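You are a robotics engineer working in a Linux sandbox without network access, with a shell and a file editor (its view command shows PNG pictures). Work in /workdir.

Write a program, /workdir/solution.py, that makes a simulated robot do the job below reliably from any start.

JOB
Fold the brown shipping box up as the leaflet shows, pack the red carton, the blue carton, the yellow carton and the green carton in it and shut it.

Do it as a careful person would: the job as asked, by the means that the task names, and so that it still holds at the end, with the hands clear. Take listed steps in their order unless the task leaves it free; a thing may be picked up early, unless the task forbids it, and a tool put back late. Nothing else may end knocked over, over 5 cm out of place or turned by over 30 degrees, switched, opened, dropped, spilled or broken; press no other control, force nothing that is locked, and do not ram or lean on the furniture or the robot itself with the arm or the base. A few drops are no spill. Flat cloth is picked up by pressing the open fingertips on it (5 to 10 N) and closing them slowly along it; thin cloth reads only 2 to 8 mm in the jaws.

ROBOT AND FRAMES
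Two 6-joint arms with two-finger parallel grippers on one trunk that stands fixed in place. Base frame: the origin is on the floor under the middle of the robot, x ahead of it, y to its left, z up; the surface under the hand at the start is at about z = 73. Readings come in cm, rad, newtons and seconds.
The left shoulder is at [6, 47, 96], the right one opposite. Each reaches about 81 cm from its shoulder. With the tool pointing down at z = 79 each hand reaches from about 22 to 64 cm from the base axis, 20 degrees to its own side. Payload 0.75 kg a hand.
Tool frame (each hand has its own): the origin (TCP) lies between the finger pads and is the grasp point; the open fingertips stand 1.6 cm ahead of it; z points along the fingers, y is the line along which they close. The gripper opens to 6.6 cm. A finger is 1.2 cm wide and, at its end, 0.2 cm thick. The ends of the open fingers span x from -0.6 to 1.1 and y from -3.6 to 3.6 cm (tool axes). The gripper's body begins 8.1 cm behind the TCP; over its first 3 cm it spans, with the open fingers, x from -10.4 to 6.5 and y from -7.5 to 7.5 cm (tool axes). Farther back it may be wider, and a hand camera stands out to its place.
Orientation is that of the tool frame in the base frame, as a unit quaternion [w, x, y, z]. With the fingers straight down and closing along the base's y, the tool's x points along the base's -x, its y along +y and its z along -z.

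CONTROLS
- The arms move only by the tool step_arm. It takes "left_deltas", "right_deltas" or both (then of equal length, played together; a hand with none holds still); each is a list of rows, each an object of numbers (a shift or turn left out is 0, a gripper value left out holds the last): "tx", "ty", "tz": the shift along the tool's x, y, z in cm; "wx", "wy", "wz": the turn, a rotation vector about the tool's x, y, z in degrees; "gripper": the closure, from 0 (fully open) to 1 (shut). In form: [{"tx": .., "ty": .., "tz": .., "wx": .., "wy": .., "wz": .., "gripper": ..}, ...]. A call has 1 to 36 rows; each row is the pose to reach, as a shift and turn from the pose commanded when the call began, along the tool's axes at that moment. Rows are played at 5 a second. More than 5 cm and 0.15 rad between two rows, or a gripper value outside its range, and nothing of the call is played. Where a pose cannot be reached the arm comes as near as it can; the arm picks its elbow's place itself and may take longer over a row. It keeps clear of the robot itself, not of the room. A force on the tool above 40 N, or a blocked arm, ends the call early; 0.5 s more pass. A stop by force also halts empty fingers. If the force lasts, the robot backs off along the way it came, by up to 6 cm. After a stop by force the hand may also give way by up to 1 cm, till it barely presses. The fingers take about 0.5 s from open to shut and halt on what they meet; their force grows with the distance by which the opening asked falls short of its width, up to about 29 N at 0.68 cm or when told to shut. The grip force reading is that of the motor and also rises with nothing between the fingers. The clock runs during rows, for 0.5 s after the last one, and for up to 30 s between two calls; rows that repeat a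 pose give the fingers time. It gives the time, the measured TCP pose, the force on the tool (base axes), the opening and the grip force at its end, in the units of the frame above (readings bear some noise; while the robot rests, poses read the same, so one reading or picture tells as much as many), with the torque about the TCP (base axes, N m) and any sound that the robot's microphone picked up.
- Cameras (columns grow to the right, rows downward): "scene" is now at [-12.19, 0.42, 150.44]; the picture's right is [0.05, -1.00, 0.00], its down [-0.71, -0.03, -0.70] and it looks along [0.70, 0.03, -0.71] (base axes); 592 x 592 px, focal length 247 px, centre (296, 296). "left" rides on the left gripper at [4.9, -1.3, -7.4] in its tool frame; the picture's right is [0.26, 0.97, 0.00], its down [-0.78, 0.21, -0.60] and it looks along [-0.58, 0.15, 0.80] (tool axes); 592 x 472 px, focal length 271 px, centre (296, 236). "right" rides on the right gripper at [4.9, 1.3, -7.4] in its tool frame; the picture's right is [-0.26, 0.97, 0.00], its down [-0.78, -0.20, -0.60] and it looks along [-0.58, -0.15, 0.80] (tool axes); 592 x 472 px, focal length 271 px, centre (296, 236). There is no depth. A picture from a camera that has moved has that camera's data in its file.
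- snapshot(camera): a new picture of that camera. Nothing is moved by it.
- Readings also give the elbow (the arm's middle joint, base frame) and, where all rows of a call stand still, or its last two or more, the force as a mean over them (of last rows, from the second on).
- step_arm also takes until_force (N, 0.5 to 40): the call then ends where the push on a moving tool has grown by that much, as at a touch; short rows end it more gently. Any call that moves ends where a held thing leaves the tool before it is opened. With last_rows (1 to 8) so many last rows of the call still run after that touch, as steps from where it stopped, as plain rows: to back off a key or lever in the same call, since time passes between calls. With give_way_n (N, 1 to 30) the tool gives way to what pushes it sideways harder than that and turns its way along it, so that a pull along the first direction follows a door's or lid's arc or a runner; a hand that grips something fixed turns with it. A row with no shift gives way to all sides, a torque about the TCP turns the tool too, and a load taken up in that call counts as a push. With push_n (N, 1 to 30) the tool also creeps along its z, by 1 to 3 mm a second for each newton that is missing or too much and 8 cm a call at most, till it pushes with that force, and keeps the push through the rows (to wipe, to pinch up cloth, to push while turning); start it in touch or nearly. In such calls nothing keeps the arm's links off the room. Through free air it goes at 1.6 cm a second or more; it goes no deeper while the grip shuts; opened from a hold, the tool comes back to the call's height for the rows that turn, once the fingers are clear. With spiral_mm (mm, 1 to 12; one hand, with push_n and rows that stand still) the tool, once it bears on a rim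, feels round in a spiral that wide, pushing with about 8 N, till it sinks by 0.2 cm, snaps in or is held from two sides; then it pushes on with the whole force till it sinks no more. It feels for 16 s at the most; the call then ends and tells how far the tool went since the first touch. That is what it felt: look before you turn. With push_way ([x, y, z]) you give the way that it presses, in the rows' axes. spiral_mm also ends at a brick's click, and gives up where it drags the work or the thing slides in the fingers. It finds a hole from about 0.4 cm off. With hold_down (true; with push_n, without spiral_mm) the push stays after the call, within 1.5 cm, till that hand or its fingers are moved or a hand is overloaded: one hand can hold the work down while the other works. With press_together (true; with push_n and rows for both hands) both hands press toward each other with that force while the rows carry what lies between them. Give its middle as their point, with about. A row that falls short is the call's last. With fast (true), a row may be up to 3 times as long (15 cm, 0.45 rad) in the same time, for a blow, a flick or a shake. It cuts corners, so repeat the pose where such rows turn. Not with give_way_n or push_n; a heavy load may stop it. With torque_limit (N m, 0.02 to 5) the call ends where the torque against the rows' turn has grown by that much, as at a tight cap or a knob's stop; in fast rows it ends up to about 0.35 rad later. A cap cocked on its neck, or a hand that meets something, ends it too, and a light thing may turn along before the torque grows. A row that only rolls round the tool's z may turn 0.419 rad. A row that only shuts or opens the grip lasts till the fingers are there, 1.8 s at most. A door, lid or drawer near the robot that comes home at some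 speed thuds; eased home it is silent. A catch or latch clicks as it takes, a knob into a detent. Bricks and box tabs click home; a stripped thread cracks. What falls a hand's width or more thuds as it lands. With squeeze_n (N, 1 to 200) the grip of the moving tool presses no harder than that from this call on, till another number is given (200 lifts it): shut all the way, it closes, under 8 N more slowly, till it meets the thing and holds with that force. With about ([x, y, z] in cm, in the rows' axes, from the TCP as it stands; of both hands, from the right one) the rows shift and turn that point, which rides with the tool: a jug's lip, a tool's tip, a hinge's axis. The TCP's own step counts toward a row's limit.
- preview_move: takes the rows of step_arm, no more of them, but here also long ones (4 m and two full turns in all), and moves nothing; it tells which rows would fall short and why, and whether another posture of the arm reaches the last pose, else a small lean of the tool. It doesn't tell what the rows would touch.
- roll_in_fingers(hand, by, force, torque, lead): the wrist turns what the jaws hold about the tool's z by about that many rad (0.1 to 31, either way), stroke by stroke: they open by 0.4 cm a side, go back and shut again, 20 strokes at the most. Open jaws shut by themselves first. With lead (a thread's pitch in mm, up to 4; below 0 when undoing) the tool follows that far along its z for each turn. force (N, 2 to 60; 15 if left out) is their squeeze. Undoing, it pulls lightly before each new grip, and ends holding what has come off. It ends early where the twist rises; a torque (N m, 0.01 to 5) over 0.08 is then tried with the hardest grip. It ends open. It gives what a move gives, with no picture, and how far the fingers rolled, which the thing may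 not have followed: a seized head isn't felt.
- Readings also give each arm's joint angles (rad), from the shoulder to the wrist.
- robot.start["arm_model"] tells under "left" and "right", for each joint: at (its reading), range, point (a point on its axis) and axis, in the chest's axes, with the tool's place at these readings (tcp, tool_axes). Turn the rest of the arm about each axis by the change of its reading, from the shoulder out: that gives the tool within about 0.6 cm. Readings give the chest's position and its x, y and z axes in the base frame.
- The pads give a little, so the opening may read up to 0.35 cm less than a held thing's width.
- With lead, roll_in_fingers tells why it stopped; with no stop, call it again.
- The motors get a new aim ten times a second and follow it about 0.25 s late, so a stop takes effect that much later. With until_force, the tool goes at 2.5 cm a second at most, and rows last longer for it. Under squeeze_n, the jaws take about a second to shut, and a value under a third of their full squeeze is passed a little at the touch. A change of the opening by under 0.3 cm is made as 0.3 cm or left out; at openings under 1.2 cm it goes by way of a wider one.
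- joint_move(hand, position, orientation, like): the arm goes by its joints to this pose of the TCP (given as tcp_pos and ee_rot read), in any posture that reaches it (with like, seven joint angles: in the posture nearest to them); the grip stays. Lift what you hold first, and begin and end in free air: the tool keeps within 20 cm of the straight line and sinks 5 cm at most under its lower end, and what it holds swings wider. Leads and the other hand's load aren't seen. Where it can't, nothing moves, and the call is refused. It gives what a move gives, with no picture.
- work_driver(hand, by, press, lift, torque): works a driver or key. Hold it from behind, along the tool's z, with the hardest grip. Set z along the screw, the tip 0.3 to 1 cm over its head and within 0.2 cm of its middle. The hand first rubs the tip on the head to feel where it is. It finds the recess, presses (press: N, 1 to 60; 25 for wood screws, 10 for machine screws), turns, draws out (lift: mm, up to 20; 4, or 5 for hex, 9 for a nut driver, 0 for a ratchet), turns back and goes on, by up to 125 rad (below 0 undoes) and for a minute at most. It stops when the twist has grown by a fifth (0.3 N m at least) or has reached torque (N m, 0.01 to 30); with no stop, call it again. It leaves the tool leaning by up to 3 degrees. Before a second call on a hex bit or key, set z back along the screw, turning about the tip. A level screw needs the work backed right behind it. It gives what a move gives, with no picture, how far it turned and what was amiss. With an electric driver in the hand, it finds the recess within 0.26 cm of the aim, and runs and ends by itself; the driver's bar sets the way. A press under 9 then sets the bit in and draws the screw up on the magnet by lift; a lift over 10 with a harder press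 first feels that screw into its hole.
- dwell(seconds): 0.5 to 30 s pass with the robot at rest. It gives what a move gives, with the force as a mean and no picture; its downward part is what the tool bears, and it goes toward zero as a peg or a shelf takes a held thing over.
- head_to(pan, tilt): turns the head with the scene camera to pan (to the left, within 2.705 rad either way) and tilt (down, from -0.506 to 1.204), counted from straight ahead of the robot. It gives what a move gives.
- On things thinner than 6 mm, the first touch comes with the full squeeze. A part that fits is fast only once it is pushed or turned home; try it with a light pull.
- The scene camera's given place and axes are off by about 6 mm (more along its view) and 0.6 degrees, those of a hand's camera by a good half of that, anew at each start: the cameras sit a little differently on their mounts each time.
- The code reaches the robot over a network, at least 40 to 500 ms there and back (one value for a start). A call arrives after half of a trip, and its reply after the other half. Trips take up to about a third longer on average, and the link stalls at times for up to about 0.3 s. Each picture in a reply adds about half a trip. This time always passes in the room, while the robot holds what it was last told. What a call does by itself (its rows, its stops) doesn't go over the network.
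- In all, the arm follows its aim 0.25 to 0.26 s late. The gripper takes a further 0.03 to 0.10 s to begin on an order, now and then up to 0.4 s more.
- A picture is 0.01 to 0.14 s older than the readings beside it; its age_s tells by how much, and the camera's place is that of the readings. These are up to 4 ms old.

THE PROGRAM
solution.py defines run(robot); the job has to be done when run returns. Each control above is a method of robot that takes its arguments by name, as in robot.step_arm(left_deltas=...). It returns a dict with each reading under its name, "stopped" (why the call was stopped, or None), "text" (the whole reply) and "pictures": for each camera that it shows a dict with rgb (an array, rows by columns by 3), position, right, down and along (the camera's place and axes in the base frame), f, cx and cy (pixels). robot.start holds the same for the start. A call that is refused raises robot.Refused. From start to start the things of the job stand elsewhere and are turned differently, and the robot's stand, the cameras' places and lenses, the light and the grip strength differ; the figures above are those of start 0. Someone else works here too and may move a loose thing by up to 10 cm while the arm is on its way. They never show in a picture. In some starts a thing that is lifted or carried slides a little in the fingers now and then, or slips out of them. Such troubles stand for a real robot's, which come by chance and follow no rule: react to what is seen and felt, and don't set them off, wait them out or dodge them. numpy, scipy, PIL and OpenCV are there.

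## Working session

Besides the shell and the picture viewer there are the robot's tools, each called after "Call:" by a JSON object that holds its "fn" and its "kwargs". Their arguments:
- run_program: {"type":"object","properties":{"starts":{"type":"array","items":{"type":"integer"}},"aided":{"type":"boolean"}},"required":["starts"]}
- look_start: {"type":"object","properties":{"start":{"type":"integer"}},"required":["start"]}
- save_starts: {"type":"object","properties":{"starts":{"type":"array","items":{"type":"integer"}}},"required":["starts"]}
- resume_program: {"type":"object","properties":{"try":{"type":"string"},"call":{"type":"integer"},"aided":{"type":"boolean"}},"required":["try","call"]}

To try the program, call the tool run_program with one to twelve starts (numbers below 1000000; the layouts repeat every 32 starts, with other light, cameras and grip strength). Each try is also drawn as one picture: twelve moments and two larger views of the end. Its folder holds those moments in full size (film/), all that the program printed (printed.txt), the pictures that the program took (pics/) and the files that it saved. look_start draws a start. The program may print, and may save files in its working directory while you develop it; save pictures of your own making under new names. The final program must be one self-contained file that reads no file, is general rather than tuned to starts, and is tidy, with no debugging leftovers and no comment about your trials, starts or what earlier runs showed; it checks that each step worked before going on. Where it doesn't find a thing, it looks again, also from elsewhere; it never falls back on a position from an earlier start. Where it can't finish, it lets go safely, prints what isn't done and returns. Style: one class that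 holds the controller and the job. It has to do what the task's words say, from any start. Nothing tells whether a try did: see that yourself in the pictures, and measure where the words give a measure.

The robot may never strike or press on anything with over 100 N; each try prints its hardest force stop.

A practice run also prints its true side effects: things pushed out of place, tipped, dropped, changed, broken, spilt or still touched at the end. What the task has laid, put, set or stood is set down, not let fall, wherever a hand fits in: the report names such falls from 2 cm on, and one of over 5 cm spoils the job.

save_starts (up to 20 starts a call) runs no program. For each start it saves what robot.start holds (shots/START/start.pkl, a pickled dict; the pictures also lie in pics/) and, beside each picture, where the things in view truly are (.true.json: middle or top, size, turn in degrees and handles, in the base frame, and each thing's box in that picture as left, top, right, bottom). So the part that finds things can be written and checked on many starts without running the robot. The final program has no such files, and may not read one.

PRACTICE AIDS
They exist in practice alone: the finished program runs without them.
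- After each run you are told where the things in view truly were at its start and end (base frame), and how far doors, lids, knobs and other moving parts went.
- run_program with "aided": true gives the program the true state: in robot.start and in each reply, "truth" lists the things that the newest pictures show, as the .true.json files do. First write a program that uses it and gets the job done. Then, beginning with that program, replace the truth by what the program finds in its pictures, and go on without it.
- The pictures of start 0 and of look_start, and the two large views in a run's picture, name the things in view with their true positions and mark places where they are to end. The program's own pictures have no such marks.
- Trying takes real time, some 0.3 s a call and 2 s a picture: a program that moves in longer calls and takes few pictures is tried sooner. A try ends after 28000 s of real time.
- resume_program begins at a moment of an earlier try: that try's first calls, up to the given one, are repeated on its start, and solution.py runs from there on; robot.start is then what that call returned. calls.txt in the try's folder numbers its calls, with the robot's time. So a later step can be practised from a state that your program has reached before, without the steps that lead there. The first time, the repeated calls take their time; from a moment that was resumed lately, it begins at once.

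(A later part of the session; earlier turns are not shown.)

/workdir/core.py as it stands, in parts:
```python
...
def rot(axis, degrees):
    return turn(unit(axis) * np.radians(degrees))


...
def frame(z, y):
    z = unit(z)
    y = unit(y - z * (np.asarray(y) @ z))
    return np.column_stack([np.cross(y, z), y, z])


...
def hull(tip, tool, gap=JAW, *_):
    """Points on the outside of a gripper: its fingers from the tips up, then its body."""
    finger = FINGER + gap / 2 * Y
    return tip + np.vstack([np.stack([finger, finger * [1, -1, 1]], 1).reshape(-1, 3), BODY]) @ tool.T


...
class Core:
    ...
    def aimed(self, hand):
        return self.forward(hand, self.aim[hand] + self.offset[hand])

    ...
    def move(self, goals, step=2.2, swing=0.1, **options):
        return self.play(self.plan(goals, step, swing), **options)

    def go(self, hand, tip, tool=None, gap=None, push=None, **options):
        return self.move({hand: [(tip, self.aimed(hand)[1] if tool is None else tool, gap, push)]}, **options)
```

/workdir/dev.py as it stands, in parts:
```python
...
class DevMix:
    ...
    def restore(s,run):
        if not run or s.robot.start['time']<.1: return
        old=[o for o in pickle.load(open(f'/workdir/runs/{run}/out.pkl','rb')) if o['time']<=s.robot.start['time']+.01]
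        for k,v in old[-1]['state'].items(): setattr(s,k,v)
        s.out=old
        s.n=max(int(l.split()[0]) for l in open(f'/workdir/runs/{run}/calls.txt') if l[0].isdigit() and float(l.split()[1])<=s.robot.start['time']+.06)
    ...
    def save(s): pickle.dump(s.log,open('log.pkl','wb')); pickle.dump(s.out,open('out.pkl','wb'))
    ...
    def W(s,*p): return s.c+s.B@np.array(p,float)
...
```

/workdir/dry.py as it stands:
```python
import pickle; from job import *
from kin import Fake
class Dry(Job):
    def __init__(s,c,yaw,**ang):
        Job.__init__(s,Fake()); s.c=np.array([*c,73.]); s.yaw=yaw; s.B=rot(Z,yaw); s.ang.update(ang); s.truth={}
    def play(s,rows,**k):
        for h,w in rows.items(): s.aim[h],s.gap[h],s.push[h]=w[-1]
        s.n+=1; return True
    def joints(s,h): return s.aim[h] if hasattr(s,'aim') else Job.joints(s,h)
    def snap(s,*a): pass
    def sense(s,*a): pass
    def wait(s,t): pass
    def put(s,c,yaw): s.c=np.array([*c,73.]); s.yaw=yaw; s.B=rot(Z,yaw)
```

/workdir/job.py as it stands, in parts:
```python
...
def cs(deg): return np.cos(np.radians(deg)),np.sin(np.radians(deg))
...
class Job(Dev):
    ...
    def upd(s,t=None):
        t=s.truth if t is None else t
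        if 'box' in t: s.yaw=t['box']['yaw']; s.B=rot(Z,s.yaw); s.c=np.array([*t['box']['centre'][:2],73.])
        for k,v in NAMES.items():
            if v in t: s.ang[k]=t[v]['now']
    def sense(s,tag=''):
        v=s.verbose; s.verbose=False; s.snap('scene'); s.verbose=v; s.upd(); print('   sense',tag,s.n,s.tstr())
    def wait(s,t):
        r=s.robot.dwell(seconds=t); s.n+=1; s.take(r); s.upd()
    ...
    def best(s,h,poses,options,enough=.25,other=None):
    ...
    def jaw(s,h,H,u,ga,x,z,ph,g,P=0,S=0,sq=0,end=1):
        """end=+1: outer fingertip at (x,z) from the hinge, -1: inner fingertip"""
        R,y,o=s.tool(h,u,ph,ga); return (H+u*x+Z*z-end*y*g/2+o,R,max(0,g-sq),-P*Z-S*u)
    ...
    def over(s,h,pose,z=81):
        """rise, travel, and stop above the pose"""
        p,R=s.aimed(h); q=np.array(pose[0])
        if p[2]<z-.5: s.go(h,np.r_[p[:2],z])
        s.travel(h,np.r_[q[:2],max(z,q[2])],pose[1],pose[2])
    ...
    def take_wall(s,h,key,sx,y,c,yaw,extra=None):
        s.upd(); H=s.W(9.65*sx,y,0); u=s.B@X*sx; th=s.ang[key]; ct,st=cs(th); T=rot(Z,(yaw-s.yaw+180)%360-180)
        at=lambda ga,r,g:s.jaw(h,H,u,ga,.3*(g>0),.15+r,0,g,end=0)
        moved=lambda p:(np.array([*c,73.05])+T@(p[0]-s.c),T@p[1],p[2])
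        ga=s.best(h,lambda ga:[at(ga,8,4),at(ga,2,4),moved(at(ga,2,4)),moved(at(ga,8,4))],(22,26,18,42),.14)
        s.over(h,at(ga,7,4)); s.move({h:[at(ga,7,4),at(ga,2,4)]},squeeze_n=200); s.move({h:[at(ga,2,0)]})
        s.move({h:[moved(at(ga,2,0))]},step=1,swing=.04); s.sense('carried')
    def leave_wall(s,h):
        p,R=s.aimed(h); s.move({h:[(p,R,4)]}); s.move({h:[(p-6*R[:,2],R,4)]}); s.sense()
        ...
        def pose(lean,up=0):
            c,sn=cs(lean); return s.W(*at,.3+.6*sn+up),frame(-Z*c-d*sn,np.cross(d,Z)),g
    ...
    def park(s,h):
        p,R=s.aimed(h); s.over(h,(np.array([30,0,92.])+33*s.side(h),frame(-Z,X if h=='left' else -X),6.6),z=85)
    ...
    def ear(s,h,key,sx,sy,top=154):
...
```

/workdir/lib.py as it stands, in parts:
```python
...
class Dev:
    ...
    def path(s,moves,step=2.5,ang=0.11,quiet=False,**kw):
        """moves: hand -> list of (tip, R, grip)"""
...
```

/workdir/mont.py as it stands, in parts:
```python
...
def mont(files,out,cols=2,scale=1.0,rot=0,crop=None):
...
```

```bash
cd /workdir; cat vis0.py; cat mont.py
```

```text
from lib import *
import cv2
from scipy.ndimage import map_coordinates
HALF=[(0,-17.95),(3.5,-17.95),(3.7,-18.25),(6.8,-18.25),(7,-17.95),(9.05,-17.95),(9.3,-13.6),(10,-13.52),(13.2,-13.52),(14.22,-11.55),(14.25,-7.7),(14.43,-7.7),(14.43,7.9),(14.25,7.9),(14.25,11.4),(13.15,13.35),(9.8,13.35),(9.7,13.6),(10.6,14.3),(11.5,15.3),(12.3,16.6),(13,18.05),(13,26.1),(9.2,27.7),(8.6,28.3),(7.45,32.2),(0,32.2)]
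def outline(half):
    P=np.array(half+[(-x,y) for x,y in half[::-1]],float)
    pts=[];nrm=[]
    for a,b in zip(P,np.roll(P,-1,0)):
        L=np.linalg.norm(b-a)
        if L<.6: continue
        t=(b-a)/L
        for u in np.arange(.25,L-.2,.4): pts.append(a+t*u); nrm.append([t[1],-t[0]])
    return np.c_[pts,np.full(len(pts),.3)],np.c_[nrm,np.zeros(len(pts))]
def proj(P,C,R,pic):
    Q=(P-C)@R
    return np.c_[Q[:,0]/Q[:,2]*pic['f']+pic['cx']-.5,Q[:,1]/Q[:,2]*pic['f']+pic['cy']-.5],Q[:,2]
def card(rgb):
    f=cv2.GaussianBlur(rgb.astype(np.float32),(0,0),.8)
    s=f.sum(2)+30
    return (f[...,0]-f[...,1])/s,s
def fit(pic,C,R,pts,nrm,ranges=(45,35,25,15,10,6,4,3,3)):
    c,s=card(pic['rgb']); h,w=c.shape
    for rg in ranges:
        u,z=proj(pts,C,R,pic); u2,_=proj(pts+.01*np.cross(Z,nrm),C,R,pic); u3,_=proj(pts+.01*nrm,C,R,pic)
        t=u2-u; t/=np.linalg.norm(t,axis=1)[:,None]; n=np.c_[t[:,1],-t[:,0]]; n*=np.sign(((u3-u)*n).sum(1))[:,None]
        ok=(z>2)&(u[:,0]>3)&(u[:,0]<w-4)&(u[:,1]>3)&(u[:,1]<h-4)
        k=np.arange(-rg-4,rg+4.01,.5)
        S=u[ok,None]+k[None,:,None]*n[ok,None]
        cs=map_coordinates(c,[S[...,1],S[...,0]],order=1,mode='nearest'); ss=map_coordinates(s,[S[...,1],S[...,0]],order=1,mode='nearest')
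        g=cs[:,6:-10]-cs[:,10:-6]
        good=(cs[:,:-16]>.035)&(cs[:,16:]<-.015)&(ss[:,16:]>130)
        g=g*good
        i=g.argmax(1); m=g.max(1)>.02; ar=np.arange(len(i)); ii=np.clip(i,1,g.shape[1]-2)
        g0=cs[:,6:-10]-cs[:,10:-6]
        a,b,cc=g0[ar,ii-1],g0[ar,ii],g0[ar,ii+1]
        dd=k[8:-8][ii]+.5*np.clip(.5*(a-cc)/np.minimum(a-2*b+cc,-1e-6),-1,1)
        P=pts[ok][m]; N=n[ok][m]; tg=(u[ok]+dd[:,None]*n[ok])[m]
        if len(P)<10: return C,R,0,9
        for it in range(5):
            def res(x):
                return ((proj(P,C+x[:3],Rot.from_rotvec(x[3:]).as_matrix()@R,pic)[0]-tg)*N).sum(1)
            r=res(np.zeros(6)); J=np.array([(res(e*1e-5)-r)/1e-5 for e in np.eye(6)]).T
            wt=1/(1+(r/max(.6,rg/5))**2)
            x=-np.linalg.solve(J.T@(J*wt[:,None])+np.diag([1,1,1,200,200,200])*rg**2/4,J.T@(r*wt))
            C=C+x[:3]; R=Rot.from_rotvec(x[3:]).as_matrix()@R
    k=abs(r)<1.5; fit.last=(P[k],N[k],tg[k])
    return C,R,int(k.sum()),np.median(abs(r))
def campose(pic,c,B):
    R=np.column_stack([pic['right'],pic['down'],pic['along']]); U,_,V=np.linalg.svd(R)
    return B.T@(pic['position']-c),B.T@U@V
def rect(pic,C,R,k=30):
    xs=np.arange(-16,16,1/k); ys=np.arange(-20,34,1/k); gx,gy=np.meshgrid(xs,ys,indexing='ij')
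    P=np.c_[gx.ravel(),gy.ravel(),np.full(gx.size,.3)]
    u,z=proj(P,C,R,pic); u[z<1]=-99
    u=u.reshape(*gx.shape,2).astype(np.float32)
    return cv2.remap(pic['rgb'],u[...,0],u[...,1],cv2.INTER_LINEAR),z.reshape(gx.shape)
import sys
from PIL import Image, ImageDraw
def mont(files,out,cols=2,scale=1.0,rot=0,crop=None):
    ims=[Image.open(f).convert('RGB') for f in files]
    if crop: ims=[i.crop(crop) for i in ims]
    ims=[i.rotate(rot).resize((int(i.width*scale),int(i.height*scale)),Image.LANCZOS) for i in ims]
    w=max(i.width for i in ims);h=max(i.height for i in ims)
    W=Image.new('RGB',(cols*w,((len(ims)-1)//cols+1)*h))
    for k,i in enumerate(ims):
        ImageDraw.Draw(i).text((3,3),files[k].split('/')[-1],fill=(255,255,0))
        W.paste(i,(k%cols*w,k//cols*h))
    W.save(out)
```

```bash
cd /workdir && ls runs/055_start0 runs/055_start0/pics runs/055_start0/film | head -80; ls pics; cat runs/055_start0/printed.txt | tail -30; cat shots/0/pics/000_scene.true.json | head -c 5000
```

```text
runs/055_start0:
calls.txt
film
film.png
log.pkl
out.pkl
pics
printed.txt
solution.py

runs/055_start0/film:
00_529s.png
01_529s.png
02_529s.png
03_529s.png
04_529s.png
05_529s.png
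06_555s.png
07_555s.png
08_555s.png
09_555s.png
10_555s.png
11_555s.png

runs/055_start0/pics:
321_right.json
321_right.png
a.png
all0.png
all1.png
b.png
m.png
mosaic.png
   option (20, 1, 10) [0.09 0.07 0.28]
#263 R[ 6.02 -7.84 10.13] e[0.02 0.01 0.13] F[ 1. 10.  1.] w0.0/23 | [36.5, -0.2, 73.2] 176.0 t0 sR=88 sL=88 feR=90 feL=90 beR=77 beL=70 fw=90 wt=60 iw=120 wL=1
#264 R[ 5.91 -7.82  5.69] e[-0.09  0.03  0.19] F[-0. -2.  2.] w0.0/22 | [36.5, -0.3, 73.2] 176.0 t0 sR=88 sL=88 feR=90 feL=90 beR=77 beL=70 fw=90 wt=60 iw=119 wL=1
#265 snap right  [36.5, -0.3, 73.2] 176.0 t0 sR=88 sL=88 feR=90 beL=70 fw=90 wt=60 iw=119 wL=1
#266 R[ 5.96 -7.7   5.14] e[-0.04  0.15 -0.06] F[-1. -3. 16.] w0.0/22 | [36.5, -0.3, 73.2] 176.0 t0 sR=88 sL=88 feR=90 beL=70 fw=90 wt=60 iw=119 wL=1
      {'sR': 88.0, 'sL': 88.0, 'fw': 90.5, 'wt': 60.4, 'iw': 119.0}
#267 R[ 5.96 -7.78  5.25] e[-0.04  0.07  0.05] F[-2. -8. 25.] w0.0/23 | [36.5, -0.3, 73.2] 176.0 t0 sR=88 sL=88 feR=90 beL=70 fw=90 wt=61 iw=119 wL=1
      {'sR': 88.0, 'sL': 88.0, 'fw': 90.5, 'wt': 60.9, 'iw': 118.6}
#268 R[ 5.97 -7.66  5.07] e[-0.03  0.19 -0.13] F[ -3. -14.  33.] w0.0/23 | [36.5, -0.3, 73.2] 176.0 t0 sR=88 sL=88 feR=90 beL=70 fw=90 wt=68 iw=112 wL=1
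      {'sR': 88.3, 'sL': 88.3, 'fw': 90.4, 'wt': 68.5, 'iw': 111.5}
  !! 269  ['heard: click, click']
#269 L[-6.2  -8.28  2.23] e[-0.13  0.03  0.15] F[ 6. -4. -0.] w1.2/1 | [36.5, -0.3, 73.1] 176.0 t0 sR=89 sL=89 feR=90 beL=70 fw=91 wt=83 iw=97 wL=1
      {'sR': 88.9, 'sL': 88.9, 'fw': 90.6, 'wt': 82.9, 'iw': 96.8}
#270 L[-6.07 -8.24  2.16] e[-0.    0.06  0.07] F[-2.  1.  7.] w0.9/16 | [36.6, -0.2, 73.1] 176.0 t0 sR=89 sL=89 feR=90 beL=70 fw=90 wt=86 iw=95 wL=1
      {'sR': 89.0, 'sL': 89.0, 'fw': 90.5, 'wt': 85.5, 'iw': 95.0}
#271 R[ 6.   -7.72  8.46] e[ 0.    0.13 -0.54] F[-1.  1. -3.] w0.0/22 | [36.6, -0.3, 73.1] 176.0 t0 sR=89 sL=89 feR=90 beL=70 fw=90 wt=86 iw=95 wL=1
      {'sR': 89.1, 'sL': 89.1, 'fw': 90.2, 'wt': 85.6, 'iw': 94.9}
#272 L[-6.18 -8.32  2.18] e[-0.11 -0.01  0.1 ] F[ 2. -2.  1.] w3.0/0 | [36.6, -0.3, 73.1] 176.0 t0 sR=89 sL=89 feR=90 beL=70 fw=89 wt=84 iw=95 wL=1
      {'sR': 89.1, 'sL': 89.1, 'fw': 89.4, 'wt': 83.9, 'iw': 95.2}
{"time_s": 0.0, "things": [{"name": "brown shipping box", "centre": [43.1, 3.1, 73.1], "size": [19.3, 16.3, 0.3], "yaw": 161.0, "tilt": 0, "foot_top_z": [73.0, 73.3], "box": [264, 316, 324, 369]}, {"name": "red carton", "centre": [51.0, 33.5, 74.2], "size": [4.4, 4.4, 2.4], "yaw": -124.0, "tilt": 0, "foot_top_z": [73.0, 75.4], "box": [213, 312, 229, 327]}, {"name": "brown shipping box inside", "top": [43.1, 3.0, 73.3], "size": [16.6, 12.6], "yaw": 161.0}, {"name": "blue carton", "centre": [40.9, 43.4, 74.2], "size": [5.6, 3.8, 2.4], "yaw": 110.0, "tilt": 0, "foot_top_z": [73.0, 75.4], "box": [179, 331, 196, 346]}, {"name": "yellow carton", "centre": [37.6, -35.3, 73.9], "size": [6.0, 3.4, 1.8], "yaw": 110.0, "tilt": 0, "foot_top_z": [73.0, 74.8], "box": [392, 350, 413, 364]}, {"name": "green carton", "centre": [61.9, -40.6, 74.1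], "size": [7.8, 2.8, 2.2], "yaw": -74.0, "tilt": 0, "foot_top_z": [73.0, 75.2], "box": [390, 302, 411, 313]}, {"name": "brown shipping box lid", "centre": [36.3, -16.4, 73.1], "moves": "turns", "axis": [-0.94, 0.33, 0.0], "pivot": [38.8, -9.1, 73.1], "now": 0.0, "shut_open": [90.0, 0.0], "box": [321, 333, 375, 390]}, {"name": "brown shipping box back wall", "centre": [39.6, -6.9, 73.1], "moves": "turns", "axis": [-0.94, 0.33, 0.0], "pivot": [40.4, -4.6, 73.1], "now": -0.0, "shut_open": [90.0, 0.0], "box": [307, 328, 336, 374]}, {"name": "brown shipping box left lid wing", "centre": [46.6, -20.3, 73.1], "handles": [[47.6, -21.8, 73.1]], "moves": "turns", "axis": [-0.33, -0.94, 0.0], "pivot": [45.0, -19.4, 73.1], "now": 0.0, "shut_open": [90.0, 0.0], "box": [337, 329, 373, 344]}, {"name": "brown shipping box right front ear", "centre": [35.3, 17.2, 73.1], "handles": [[36.4, 19.2, 73.1]], "moves": "turns", "axis": [0.94, -0.33, 0.0], "pivot": [34.3, 14.5, 73.1], "now": -0.0, "shut_open": [90.0, 0.0], "box": [246, 349, 265, 364]}, {"name": "brown shipping box lid flap", "centre": [33.1, -25.4, 73.1], "handles": [[32.7, -26.6, 73.1]], "moves": "turns", "axis": [-0.94, 0.33, 0.0], "pivot": [33.8, -23.6, 73.1], "now": 0.0, "shut_open": [90.0, 0.0], "box": [366, 347, 385, 390]}, {"name": "brown shipping box left back ear", "centre": [51.0, -10.8, 73.1], "handles": [[49.4, -12.4, 73.1]], "moves": "turns", "axis": [-0.94, 0.33, 0.0], "pivot": [52.0, -8.3, 73.1], "now": 0.0, "shut_open": [90.0, 0.0], "box": [323, 320, 339, 332]}, {"name": "brown shipping box right lid wing", "centre": [25.8, -13.0, 73.1], "handles": [[24.1, -13.6, 73.1]], "moves": "turns", "axis": [0.33, 0.94, 0.0], "pivot": [27.6, -13.3, 73.1], "now": 0.0, "shut_open": [90.0, 0.0], "box": [322, 374, 363, 398]}, {"name":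 "brown shipping box wall top", "centre": [47.5, 15.7, 73.1], "moves": "turns", "axis": [0.94, -0.33, 0.0], "pivot": [47.4, 15.3, 73.1], "now": -0.0, "shut_open": [90.0, 0.0], "box": [252, 313, 275, 349]}, {"name": "brown shipping box front wall", "centre": [46.6, 13.1, 73.1], "moves": "turns", "axis": [0.94, -0.33, 0.0], "pivot": [45.8, 10.8, 73.1], "now": -0.0, "shut_open": [90.0, 0.0], "box": [252, 313, 286, 354]}, {"name": "brown shipping box inner wall", "centre": [48.4, 18.2, 73.1], "handles": [[48.9, 19.7, 73.1]], "moves": "turns", "axis": [0.94, -0.33, 0.0], "pivot": [47.6, 16.0, 73.1], "now": -0.0, "shut_open": [90.0, 0.0], "box": [241, 310, 273, 348]}]}
```

View /workdir/start0/pics/000_scene.png

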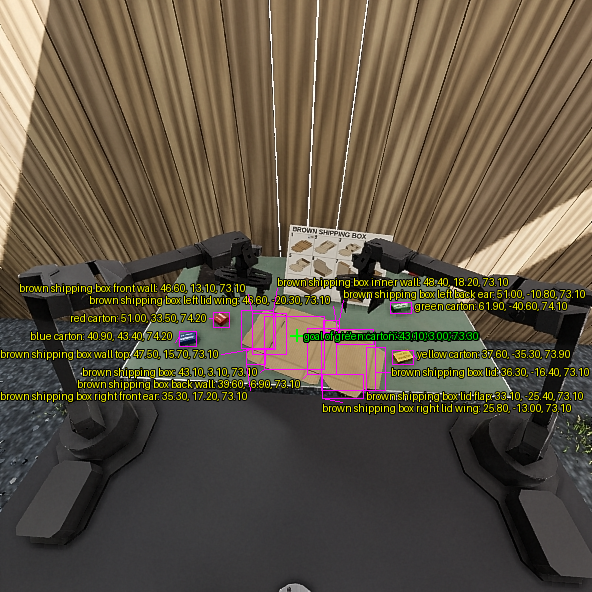

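View /workdir/runs/055_start0/film.png

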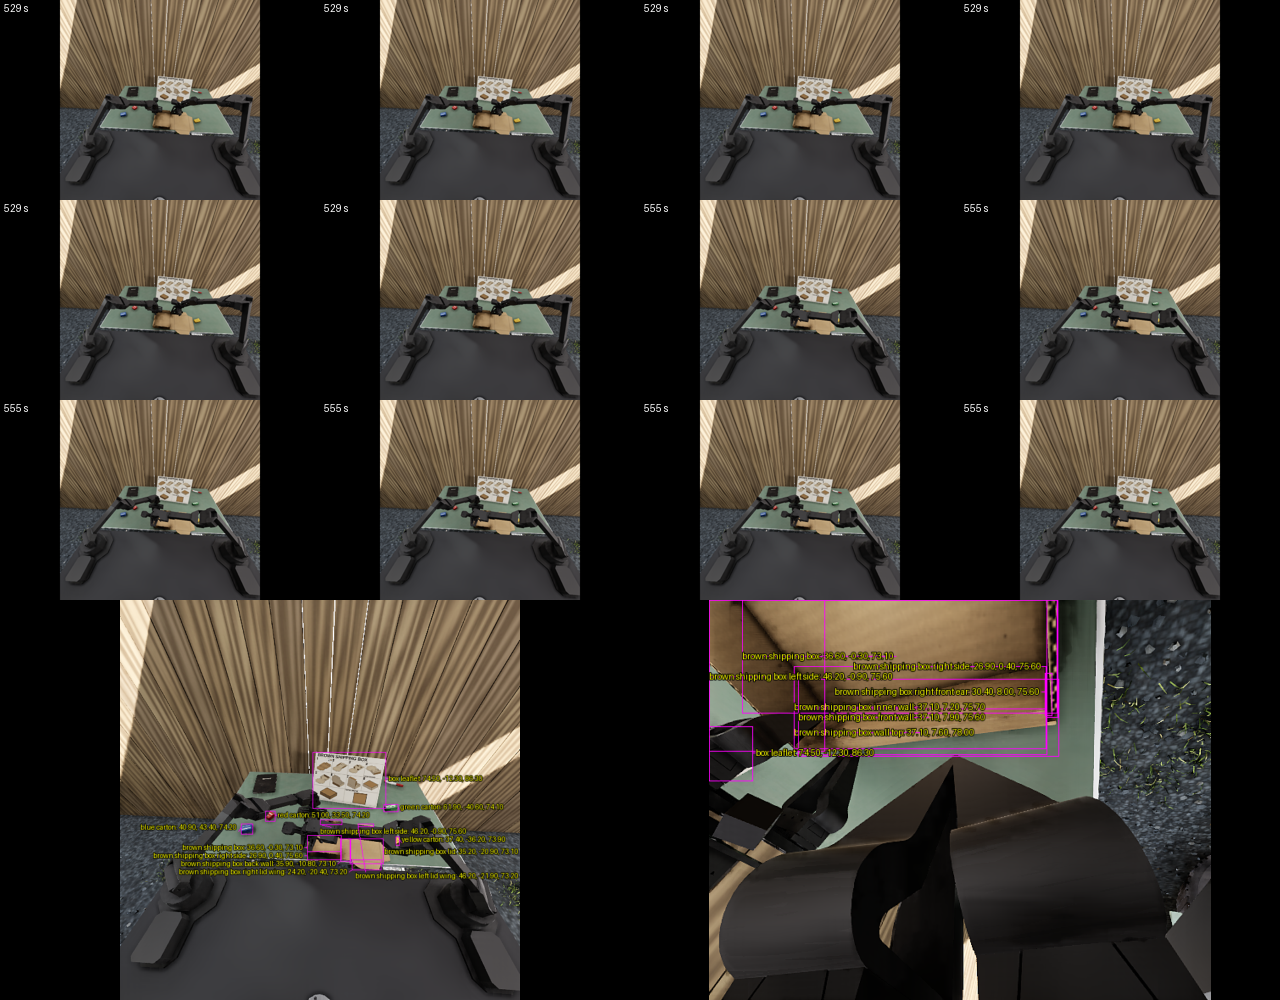

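```bash
cd /workdir && ls runs/ | tr '\n' ' '; ls runs/00[1-4]_start0/pics | head -60
```

```text
003_start0 004_start0 005_start0 005_start1 005_start12 006_start0 007_start0 008_start0 009_start0 010_start0 011_start0 012_start0 013_start0 014_start0 015_start0 016_start0 017_start0 018_start0 019_start0 020_start0 021_start0 022_start0 023_start0 024_start0 025_start0 026_start0 027_start0 028_start0 029_start0 030_start0 031_start0 032_start0 033_start0 034_start0 035_start0 036_start0 037_start0 038_start0 039_start0 040_start0 041_start0 042_start0 043_start0 044_start0 045_start0 046_start0 047_start0 048_start0 049_start0 050_start0 051_start0 052_start0 053_start0 054_start0 055_start0 runs/003_start0/pics:
000_left.json
000_left.png
000_right.json
000_right.png
000_scene.json
000_scene.png
003_right.json
003_right.png
006_right.json
006_right.png
008_right.json
008_right.png
010_right.json
010_right.png
013_right.json
013_right.png
015_right.json
015_right.png
018_right.json
018_right.png
019_scene.json
019_scene.png

runs/004_start0/pics:
000_left.json
000_left.png
000_right.json
000_right.png
000_scene.json
000_scene.png
002_scene.json
002_scene.png
003_left.json
003_left.png
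004_right.json
004_right.png
018_scene.json
018_scene.png
019_left.json
019_left.png
020_right.json
020_right.png
022_left.json
022_left.png
025_left.json
025_left.png
027_left.json
027_left.png
029_left.json
029_left.png
032_left.json
032_left.png
034_left.json
034_left.png
036_left.json
036_left.png
039_left.json
039_left.png
040_scene.json
```

```bash
cd /workdir && python3 -c "
from mont import mont
import glob
f=sorted(glob.glob('runs/003_start0/pics/0[01]*_right.png'))
mont(f,'pics/m.png',4,0.55)
print(f)"
```

```text
['runs/003_start0/pics/000_right.png', 'runs/003_start0/pics/003_right.png', 'runs/003_start0/pics/006_right.png', 'runs/003_start0/pics/008_right.png', 'runs/003_start0/pics/010_right.png', 'runs/003_start0/pics/013_right.png', 'runs/003_start0/pics/015_right.png', 'runs/003_start0/pics/018_right.png']
```

View /workdir/pics/m.png

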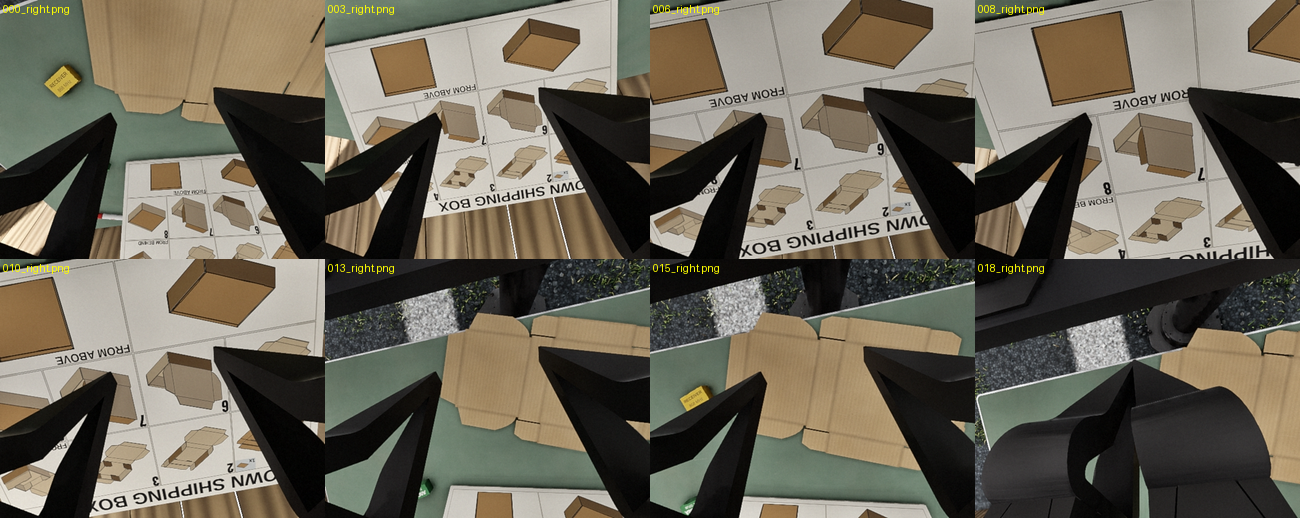

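```bash
cd /workdir
cat > model.py <<'E'
from core import *
# name: parent, point on the hinge, outward direction, outline (all in the flat blank)
def both(half): return half+[(-x,y) for x,y in half[::-1]]
def mirror(o): return [(-x,y) for x,y in o[::-1]]
SIDE=[(9.65,-7.8),(14.43,-7.8),(14.43,7.8),(9.65,7.8)]
FEAR=[(10,-7.8),(10,-13.52),(13.2,-13.52),(14.22,-11.55),(14.25,-7.8)]
BEAR=[(14.25,7.8),(14.25,11.4),(13.15,13.35),(10,13.35),(10,7.8)]
WING=[(9.2,13.3),(9.7,13.6),(10.6,14.3),(11.5,15.3),(12.3,16.6),(13,18.05),(13,26.1),(9.2,27.7)]
PANELS={
 'base':(None,(0,0),None,both([(9.65,-8.15),(9.65,8.15)])),
 'sR':('base',(9.65,0),X,SIDE),'sL':('base',(-9.65,0),-X,mirror(SIDE)),
 'feR':('sR',(12,-7.8),-Y,FEAR),'feL':('sL',(-12,-7.8),-Y,mirror(FEAR)),
 'beR':('sR',(12,7.8),Y,BEAR),'beL':('sL',(-12,7.8),Y,mirror(BEAR)),
 'fw':('base',(0,-8.15),-Y,both([(9.8,-12.95),(9.8,-8.15)])),
 'wt':('fw',(0,-12.95),-Y,both([(9.3,-13.65),(9.3,-12.95)])),
 'iw':('wt',(0,-13.65),-Y,both([(9.05,-17.95),(9.3,-13.65)])),
 'bw':('base',(0,8.15),Y,both([(9.8,8.15),(9.8,12.95)])),
 'lid':('bw',(0,12.95),Y,both([(9.2,12.95),(9.2,28.25)])),
 'flap':('lid',(0,28.25),Y,both([(8.6,28.25),(7.45,32.2)])),
 'wR':('lid',(9.2,22),X,WING),'wL':('lid',(-9.2,22),-X,mirror(WING)),
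}
def places(c,B,ang):
    """panel -> (R,t): flat coordinates to base frame"""
    out={'base':(B,c)}
    for k,(parent,p,u,_) in PANELS.items():
        if parent:
            R,t=out[parent]; H=np.array([*p,.15]); T=rot(np.cross(u,Z),ang.get(k,0))
            out[k]=(R@T,t+R@(H-T@H))
    return out
import cv2
def fill(poly,step=.4):
    P=np.array(poly,np.float32); g=np.array(np.meshgrid(*[np.linspace(a,b,int((b-a)/step)+2) for a,b in zip(P.min(0),P.max(0))])).reshape(2,-1).T
    g=g[[cv2.pointPolygonTest(P,tuple(map(float,p)),True)>-.02 for p in g]]
    return np.c_[g,np.full(len(g),.15)]
FILL={k:fill(v[3]) for k,v in PANELS.items()}
BOXES=np.array([[-3,3,-7.5,7.5,9,11.5],[-10.4,3,-3.2,3.2,11,16],[3,6.5,-3,3,8.5,11.5],[-3.3,3.3,-3.3,3.3,16,24]])
def gap_to(points,tip,tool,gap):
    q=(points-tip)@tool*[1,1,-1]; d=np.clip(q[:,2],0,7); y=abs(q[:,1])-gap/2
    finger=np.max([(abs(q[:,0])-.6-.31*d)*.95,-y,(y-.2-.36*d)*.94,-q[:,2],q[:,2]-9],0)
    body=np.min([np.maximum(b[::2]-q,q-b[1::2]).max(1) for b in BOXES],0)
    return finger.min(),body.min()
E
cat > job2.py <<'E'
from job import *
from model import *
class Job2(Job):
    def hinge(s,key,along=0,**ang):
        parent,p,u,_=PANELS[key]; R,t=places(s.c,s.B,{**s.ang,**ang})[parent]; a=np.cross(u,Z)
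        return t+R@(np.array([*p,.15])+along*abs(a)),R@u,R@Z,R@abs(a)
    def clear(s,pose,skip=(),**ang):
        P=places(s.c,s.B,{**s.ang,**ang}); r={k:min(gap_to(FILL[k]@R.T+t,*pose[:3]))-.15 for k,(R,t) in P.items() if k not in skip}
        r['table']=hull(*pose[:3])[:,2].min()-73; k=min(r,key=r.get); return f'{k}:{r[k]:.1f}'
    def face(s,H,o,w,rho,g=0,back=0,side=0):
        """jaws along the panel that stands at w degrees from its parent; the inner fingertip is rho from the hinge"""
        p,u,n,t=H; c,sn=cs(w); r=u*c+n*sn; m=n*c-u*sn; cg,sg=cs(o[0]); z=-(r*cg+t*sg)
        return p+r*(rho+.6*abs(sg))-m*(g/2-side)-z*back,frame(z,m*o[1]),g
    def fold(s,h,key,along,leans,top=140,lead=45):
        s.upd(); H=s.hinge(key,along); w0=s.ang[key]+lead
        way=lambda o:[s.face(H,o,w0,.4,4.6,5,.3),s.face(H,o,w0,.4,4.6,0,.3)]+[s.face(H,o,w,.6) for w in np.linspace(w0,top,5)]+[s.face(H,o,85,.6,2.5,0,1.2),s.face(H,o,85,.6,2.5,6,1.2)]
        o=s.best(h,way,[(l,f) for l in leans for f in (1,-1)],.2); w=way(o)
        print('   clear',[s.clear(p,(key,)) for p in w])
        s.over(h,w[0],z=86); s.move({h:w[:2]},squeeze_n=200); s.verbose=True
        s.move({h:[w[2]]*2},step=.5)
        for p in w[3:7]: s.move({h:[p]},swing=.08)
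        s.wait(1); s.move({h:[s.face(H,o,85,.6),w[7]]}); s.move({h:[w[8]]}); s.verbose=False; s.sense()
    def front(s,o,x=0,g=0,up=0,P=0):
        c,sn=cs(o[0]); return s.W(x,-7.8,2+up),frame(s.B@(-Z*c-X*sn),s.B@Y*o[1]),g,-P*Z
    def take_front(s,h,x=0):
        s.upd(); o=s.best(h,lambda o:[s.front(o,x,4,6),s.front(o,x,4)],[(l,f) for l in (0,-10,10) for f in (1,-1)],.2)
        s.over(h,s.front(o,x,4,6)); s.move({h:[s.front(o,x,4,6),s.front(o,x,4)]},squeeze_n=200); s.move({h:[s.front(o,x)]*2}); s.move({h:[s.front(o,x,P=12)]})
    def shift(s,h,c,yaw):
        s.upd(); T=rot(Z,(yaw-s.yaw+180)%360-180); p,R=s.aimed(h); p=np.array([*c,73])+T@(p-s.c)
        s.go(h,s.aimed(h)[0]); s.move({h:[(p+.1*Z,T@R),(p,T@R,None,-12*Z)]},step=1,swing=.04); s.sense('shifted')
    def raise_lid(s,A,B,rest=25,top=90):
        s.upd(); u=s.B@Y; H=s.W(0,8.15,.15); L=24.05; O=s.W(0,-8.3,0); p,R=s.aimed(A); rise=6.
        def tilted(k,P=0):
            T=rot(s.B@X,k*np.degrees(rise/40.5)); return O+T@(p-O),T@R,0,-P*Z
        def fork(o,th,dz=0,out=0,g=4.6):
            c,sn=cs(th); cp,sp=cs(max(48,th)); return s.jaw(B,H,u,o,L*c-2.6*cp+out,dz+L*sn-2.6*sp,-42,g)
        o=s.best(B,lambda o:[fork(o,12,2,3.5),fork(o,12,-1,3.5)]+[fork(o,t) for t in np.linspace(12,top,5)],[(l,f) for l in (0,15,-15) for f in (1,-1)],.2)
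        s.verbose=True; s.move({A:[tilted(0),tilted(1,3)]},swing=.03); s.sense('tilted')
        s.over(B,fork(o,12,2,3.5)); s.move({B:[fork(o,12,-1,3.5),fork(o,12,-1,0)]},step=1); s.snap(B)
        s.move({A:[tilted(0),tilted(0,12)],B:[fork(o,15)]},swing=.03)
        th=15
        for t in (45,70,top,52,rest): s.move({B:[fork(o,x) for x in np.linspace(th,t,5)]},step=1.5); th=t
        s.move({B:[fork(o,rest,1,1.5),fork(o,rest,4,5)]},step=1.2); s.verbose=False; s.sense()
E
cat > solution.py <<'E'
import sys; sys.path.insert(0,'/workdir')
from job2 import *
def run(robot):
    d=Job2(robot,'055_start0'); h='left'; r='right'
    try:
        p,R=d.aimed(h); d.move({h:[(p+6*Z,R,4)]}); d.park(r)
        d.take_front(h); d.shift(h,(38,7),180)
        d.ear(r,'beR',1,1); d.ear(r,'beL',-1,1)
        d.raise_lid(h,r)
    finally: d.save()
E
cat > t10.py <<'E'
import sys,solution,pickle,dry
from dry import *
from job2 import Job2
class Dry2(Dry,Job2):
    def shift(s,h,c,yaw): Job2.shift(s,h,c,yaw); s.put(c,yaw)
run,call=sys.argv[1],int(sys.argv[2])
D=Dry2((36.9,-.3),177); D.save=lambda:0
D.out=[o for o in pickle.load(open(f'runs/{run}/out.pkl','rb')) if o['n']<=call]
for o in D.out: D.upd(o['truth'])
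for k,v in D.out[-1]['state'].items(): setattr(D,k,v)
solution.Job2=lambda r,n:D
solution.run(None)
E
python3 t10.py 055_start0 272
```

```text
   option (0, 1) [0.41]
   option (10, 1) [-0.07 -0.07 -0.07 -0.19 -0.06 -0.07]
       (0, 1) j1=0.43 b6.7 h2.8 | j1=0.37 b6.5 h1.9 | j1=0.37 b6.3 h1.9 | j1=0.32 b6.3 h1.7 | j1=0.27 b5.4 h0.3 | j1=0.25 b2.9 h0.2 | j1=0.41 b7.1 h2.4
       (0, -1) j1=0.43 b6.3 h2.8 | j1=0.37 b2.7 h1.9 | j1=0.37 b2.5 h1.9 | j1=0.32 b2.5 h2.0 | j1=0.27 b2.4 h0.5 | j5=0.00! b2.9 h0.7 | j1=0.41 b6.2 h2.4
       (-10, 1) j1=0.46 b5.2 h3.3 | j1=0.39 b4.7 h1.7 | j1=0.39 b4.5 h1.8 | j1=0.38 b4.4 h3.0 | j1=0.38 b3.8 h1.7 | j1=0.38 b2.2 h0.3 | j1=0.46 b5.5 h3.5
       (-10, -1) j1=0.46 b4.4 h3.3 | j1=0.39 b1.1 h1.7 | j1=0.39 b1.0 h1.8 | j1=0.38 b0.9 h2.7 | j1=0.38 b1.1 h1.8 | j5=0.00! b2.2 h1.4 | j1=0.46 b4.3 h3.5
       (10, 1) j1=0.39 b8.3 h2.6 | j1=0.32 b8.2 h1.9 | j1=0.33 b8.0 h2.0 | j1=0.21 b8.1 h0.2 | j1=0.11 b7.0 h0.4 | j1=0.06 b3.7 h0.3 | j1=0.34 b8.7 h1.6
       (10, -1) j1=0.39 b7.7 h2.6 | j1=0.32 b4.6 h1.9 | j1=0.33 b4.4 h2.0 | j1=0.21 b4.4 h0.2 | j1=0.11 b3.8 h0.5 | j5=0.00! b3.8 h0.4 | j1=0.34 b7.7 h1.6Traceback (most recent call last):
  File "/workdir/t10.py", line 12, in <module>
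    solution.run(None)
    ~~~~~~~~~~~~^^^^^^
  File "/workdir/solution.py", line 8, in run
    d.ear(r,'beR',1,1); d.ear(r,'beL',-1,1)
    ~~~~~^^^^^^^^^^^^^
  File "/workdir/job.py", line 146, in ear
    o=s.best(h,lambda o:[s.ear_pose(sx,sy,o,e0,4,4,w,place),s.ear_pose(sx,sy,o,e0,4,0,w,place)]+[s.ear_pose(sx,sy,o,e) for e in np.linspace(e0,top,4)]+[s.ear_pose(sx,sy,o,90,3,4)],[(l,f) for l in (0,-10,10) for f in (1,-1)],.2)
  File "/workdir/job.py", line 30, in best
    if ms[k]<0: raise Failure('no option')
                ^^^^^^^^^^^^^^^^^^^^^^^^^^
core.Failure: no option
```

```bash
cd /workdir && python3 - <<'E'
s=open('job2.py').read()
s=s.replace("def take_front(s,h,x=0):","def take_front(s,h,x=0,leans=(0,-10,10)):").replace("[(l,f) for l in (0,-10,10) for f in (1,-1)],.2)\n        s.over(h,s.front","[(l,f) for l in leans for f in (1,-1)],.2)\n        s.over(h,s.front")
open('job2.py','w').write(s)
E
cat > solution.py <<'E'
import sys; sys.path.insert(0,'/workdir')
from job2 import *
def run(robot):
    d=Job2(robot,'055_start0'); h='left'; r='right'
    try:
        p,R=d.aimed(h); d.move({h:[(p+6*Z,R,4)]}); d.park(r)
        d.take_front(h,-6,(-20,)); d.shift(h,(36.5,3),176)
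        d.ear(r,'beR',1,1); d.leave_wall(h); d.park(r); d.take_front(h,6,(25,)); d.ear(r,'beL',-1,1)
        d.leave_wall(h); d.park(r); d.take_front(h); d.shift(h,(40,9),176)
        d.raise_lid(h,r)
    finally: d.save()
E
python3 t10.py 055_start0 272
```

```text
   option (-20, 1) [-0.4  -0.43]
       (-20, 1) j1=0.00! b19.6 h26.4 | j1=0.00! b19.7 h27.4
       (-20, -1) j1=0.00! b22.3 h26.4 | j1=0.00! b22.6 h27.4Traceback (most recent call last):
  File "/workdir/t10.py", line 12, in <module>
    solution.run(None)
    ~~~~~~~~~~~~^^^^^^
  File "/workdir/solution.py", line 7, in run
    d.take_front(h,-6,(-20,)); d.shift(h,(36.5,3),176)
    ~~~~~~~~~~~~^^^^^^^^^^^^^
  File "/workdir/job2.py", line 26, in take_front
    s.upd(); o=s.best(h,lambda o:[s.front(o,x,4,6),s.front(o,x,4)],[(l,f) for l in leans for f in (1,-1)],.2)
               ~~~~~~^^^^^^^^^^^^^^^^^^^^^^^^^^^^^^^^^^^^^^^^^^^^^^^^^^^^^^^^^^^^^^^^^^^^^^^^^^^^^^^^^^^^^^^^
  File "/workdir/job.py", line 30, in best
    if ms[k]<0: raise Failure('no option')
                ^^^^^^^^^^^^^^^^^^^^^^^^^^
core.Failure: no option
```

```bash
cd /workdir && cat > solution.py <<'E'
import sys; sys.path.insert(0,'/workdir')
from job2 import *
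def run(robot):
    d=Job2(robot,'055_start0'); h='left'; r='right'
    try:
        p,R=d.aimed(h); d.move({h:[(p+6*Z,R,4)]}); d.park(r)
        d.take_wall(h,'sR',1,-2.5,(36.5,2),176); d.go(h,d.aimed(h)[0],push=-12*Z)
        d.ear(r,'beR',1,1); d.ear(r,'beL',-1,1)
        d.shift(h,(40,9),176)
        d.raise_lid(h,r)
    finally: d.save()
E
python3 t10.py 055_start0 272
```

```text
   option 22 [0.39]
   option (10, 1) [-0.14 -0.14 -0.15 -0.15 -0.06 -0.06]
       (0, 1) j1=0.64 b4.8 h0.4 | j1=0.56 b4.5 h2.4 | j1=0.57 b4.3 h2.4 | j1=0.52 b4.6 h1.7 | j1=0.49 b3.7 h0.3 | j1=0.47 b1.5 h0.3 | j1=0.62 b5.2 h0.3
       (0, -1) j1=0.64 b6.4 h0.4 | j1=0.56 b2.5 h2.4 | j1=0.57 b2.3 h2.4 | j1=0.52 b2.3 h1.7 | j5=0.43 b2.3 h0.6 | j5=0.02 b1.5 h0.5 | j1=0.62 b6.3 h0.3
       (-10, 1) j1=0.65 b3.5 h0.3 | j1=0.57 b2.7 h2.4 | j1=0.57 b2.5 h2.3 | j1=0.57 b2.7 h1.4 | j1=0.56 b2.1 h0.3 | j1=0.56 b0.7 h0.3 | j1=0.65 b3.9 h0.4
       (-10, -1) j1=0.65 b4.5 h0.3 | j1=0.57 b0.5 h2.4 | j1=0.57 b0.4 h2.3 | j1=0.57 b0.4 h1.4 | j1=0.56 b0.4 h0.9 | j5=0.06 b0.7 h0.7 | j1=0.65 b4.4 h0.4
       (10, 1) j1=0.61 b6.2 h1.0 | j1=0.53 b6.2 h2.6 | j1=0.53 b6.0 h2.4 | j1=0.45 b6.4 h2.0 | j1=0.39 b5.2 h0.4 | j1=0.35 b2.4 h0.3 | j1=0.57 b6.7 h0.5
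       (10, -1) j1=0.61 b7.6 h1.0 | j1=0.53 b4.0 h2.6 | j1=0.54 b3.9 h2.4 | j1=0.45 b3.9 h2.0 | j5=0.35 b3.8 h0.4 | j5=0.00 b2.4 h0.4 | j1=0.57 b7.6 h0.5Traceback (most recent call last):
  File "/workdir/t10.py", line 12, in <module>
    solution.run(None)
    ~~~~~~~~~~~~^^^^^^
  File "/workdir/solution.py", line 8, in run
    d.ear(r,'beR',1,1); d.ear(r,'beL',-1,1)
    ~~~~~^^^^^^^^^^^^^
  File "/workdir/job.py", line 146, in ear
    o=s.best(h,lambda o:[s.ear_pose(sx,sy,o,e0,4,4,w,place),s.ear_pose(sx,sy,o,e0,4,0,w,place)]+[s.ear_pose(sx,sy,o,e) for e in np.linspace(e0,top,4)]+[s.ear_pose(sx,sy,o,90,3,4)],[(l,f) for l in (0,-10,10) for f in (1,-1)],.2)
  File "/workdir/job.py", line 30, in best
    if ms[k]<0: raise Failure('no option')
                ^^^^^^^^^^^^^^^^^^^^^^^^^^
core.Failure: no option
```

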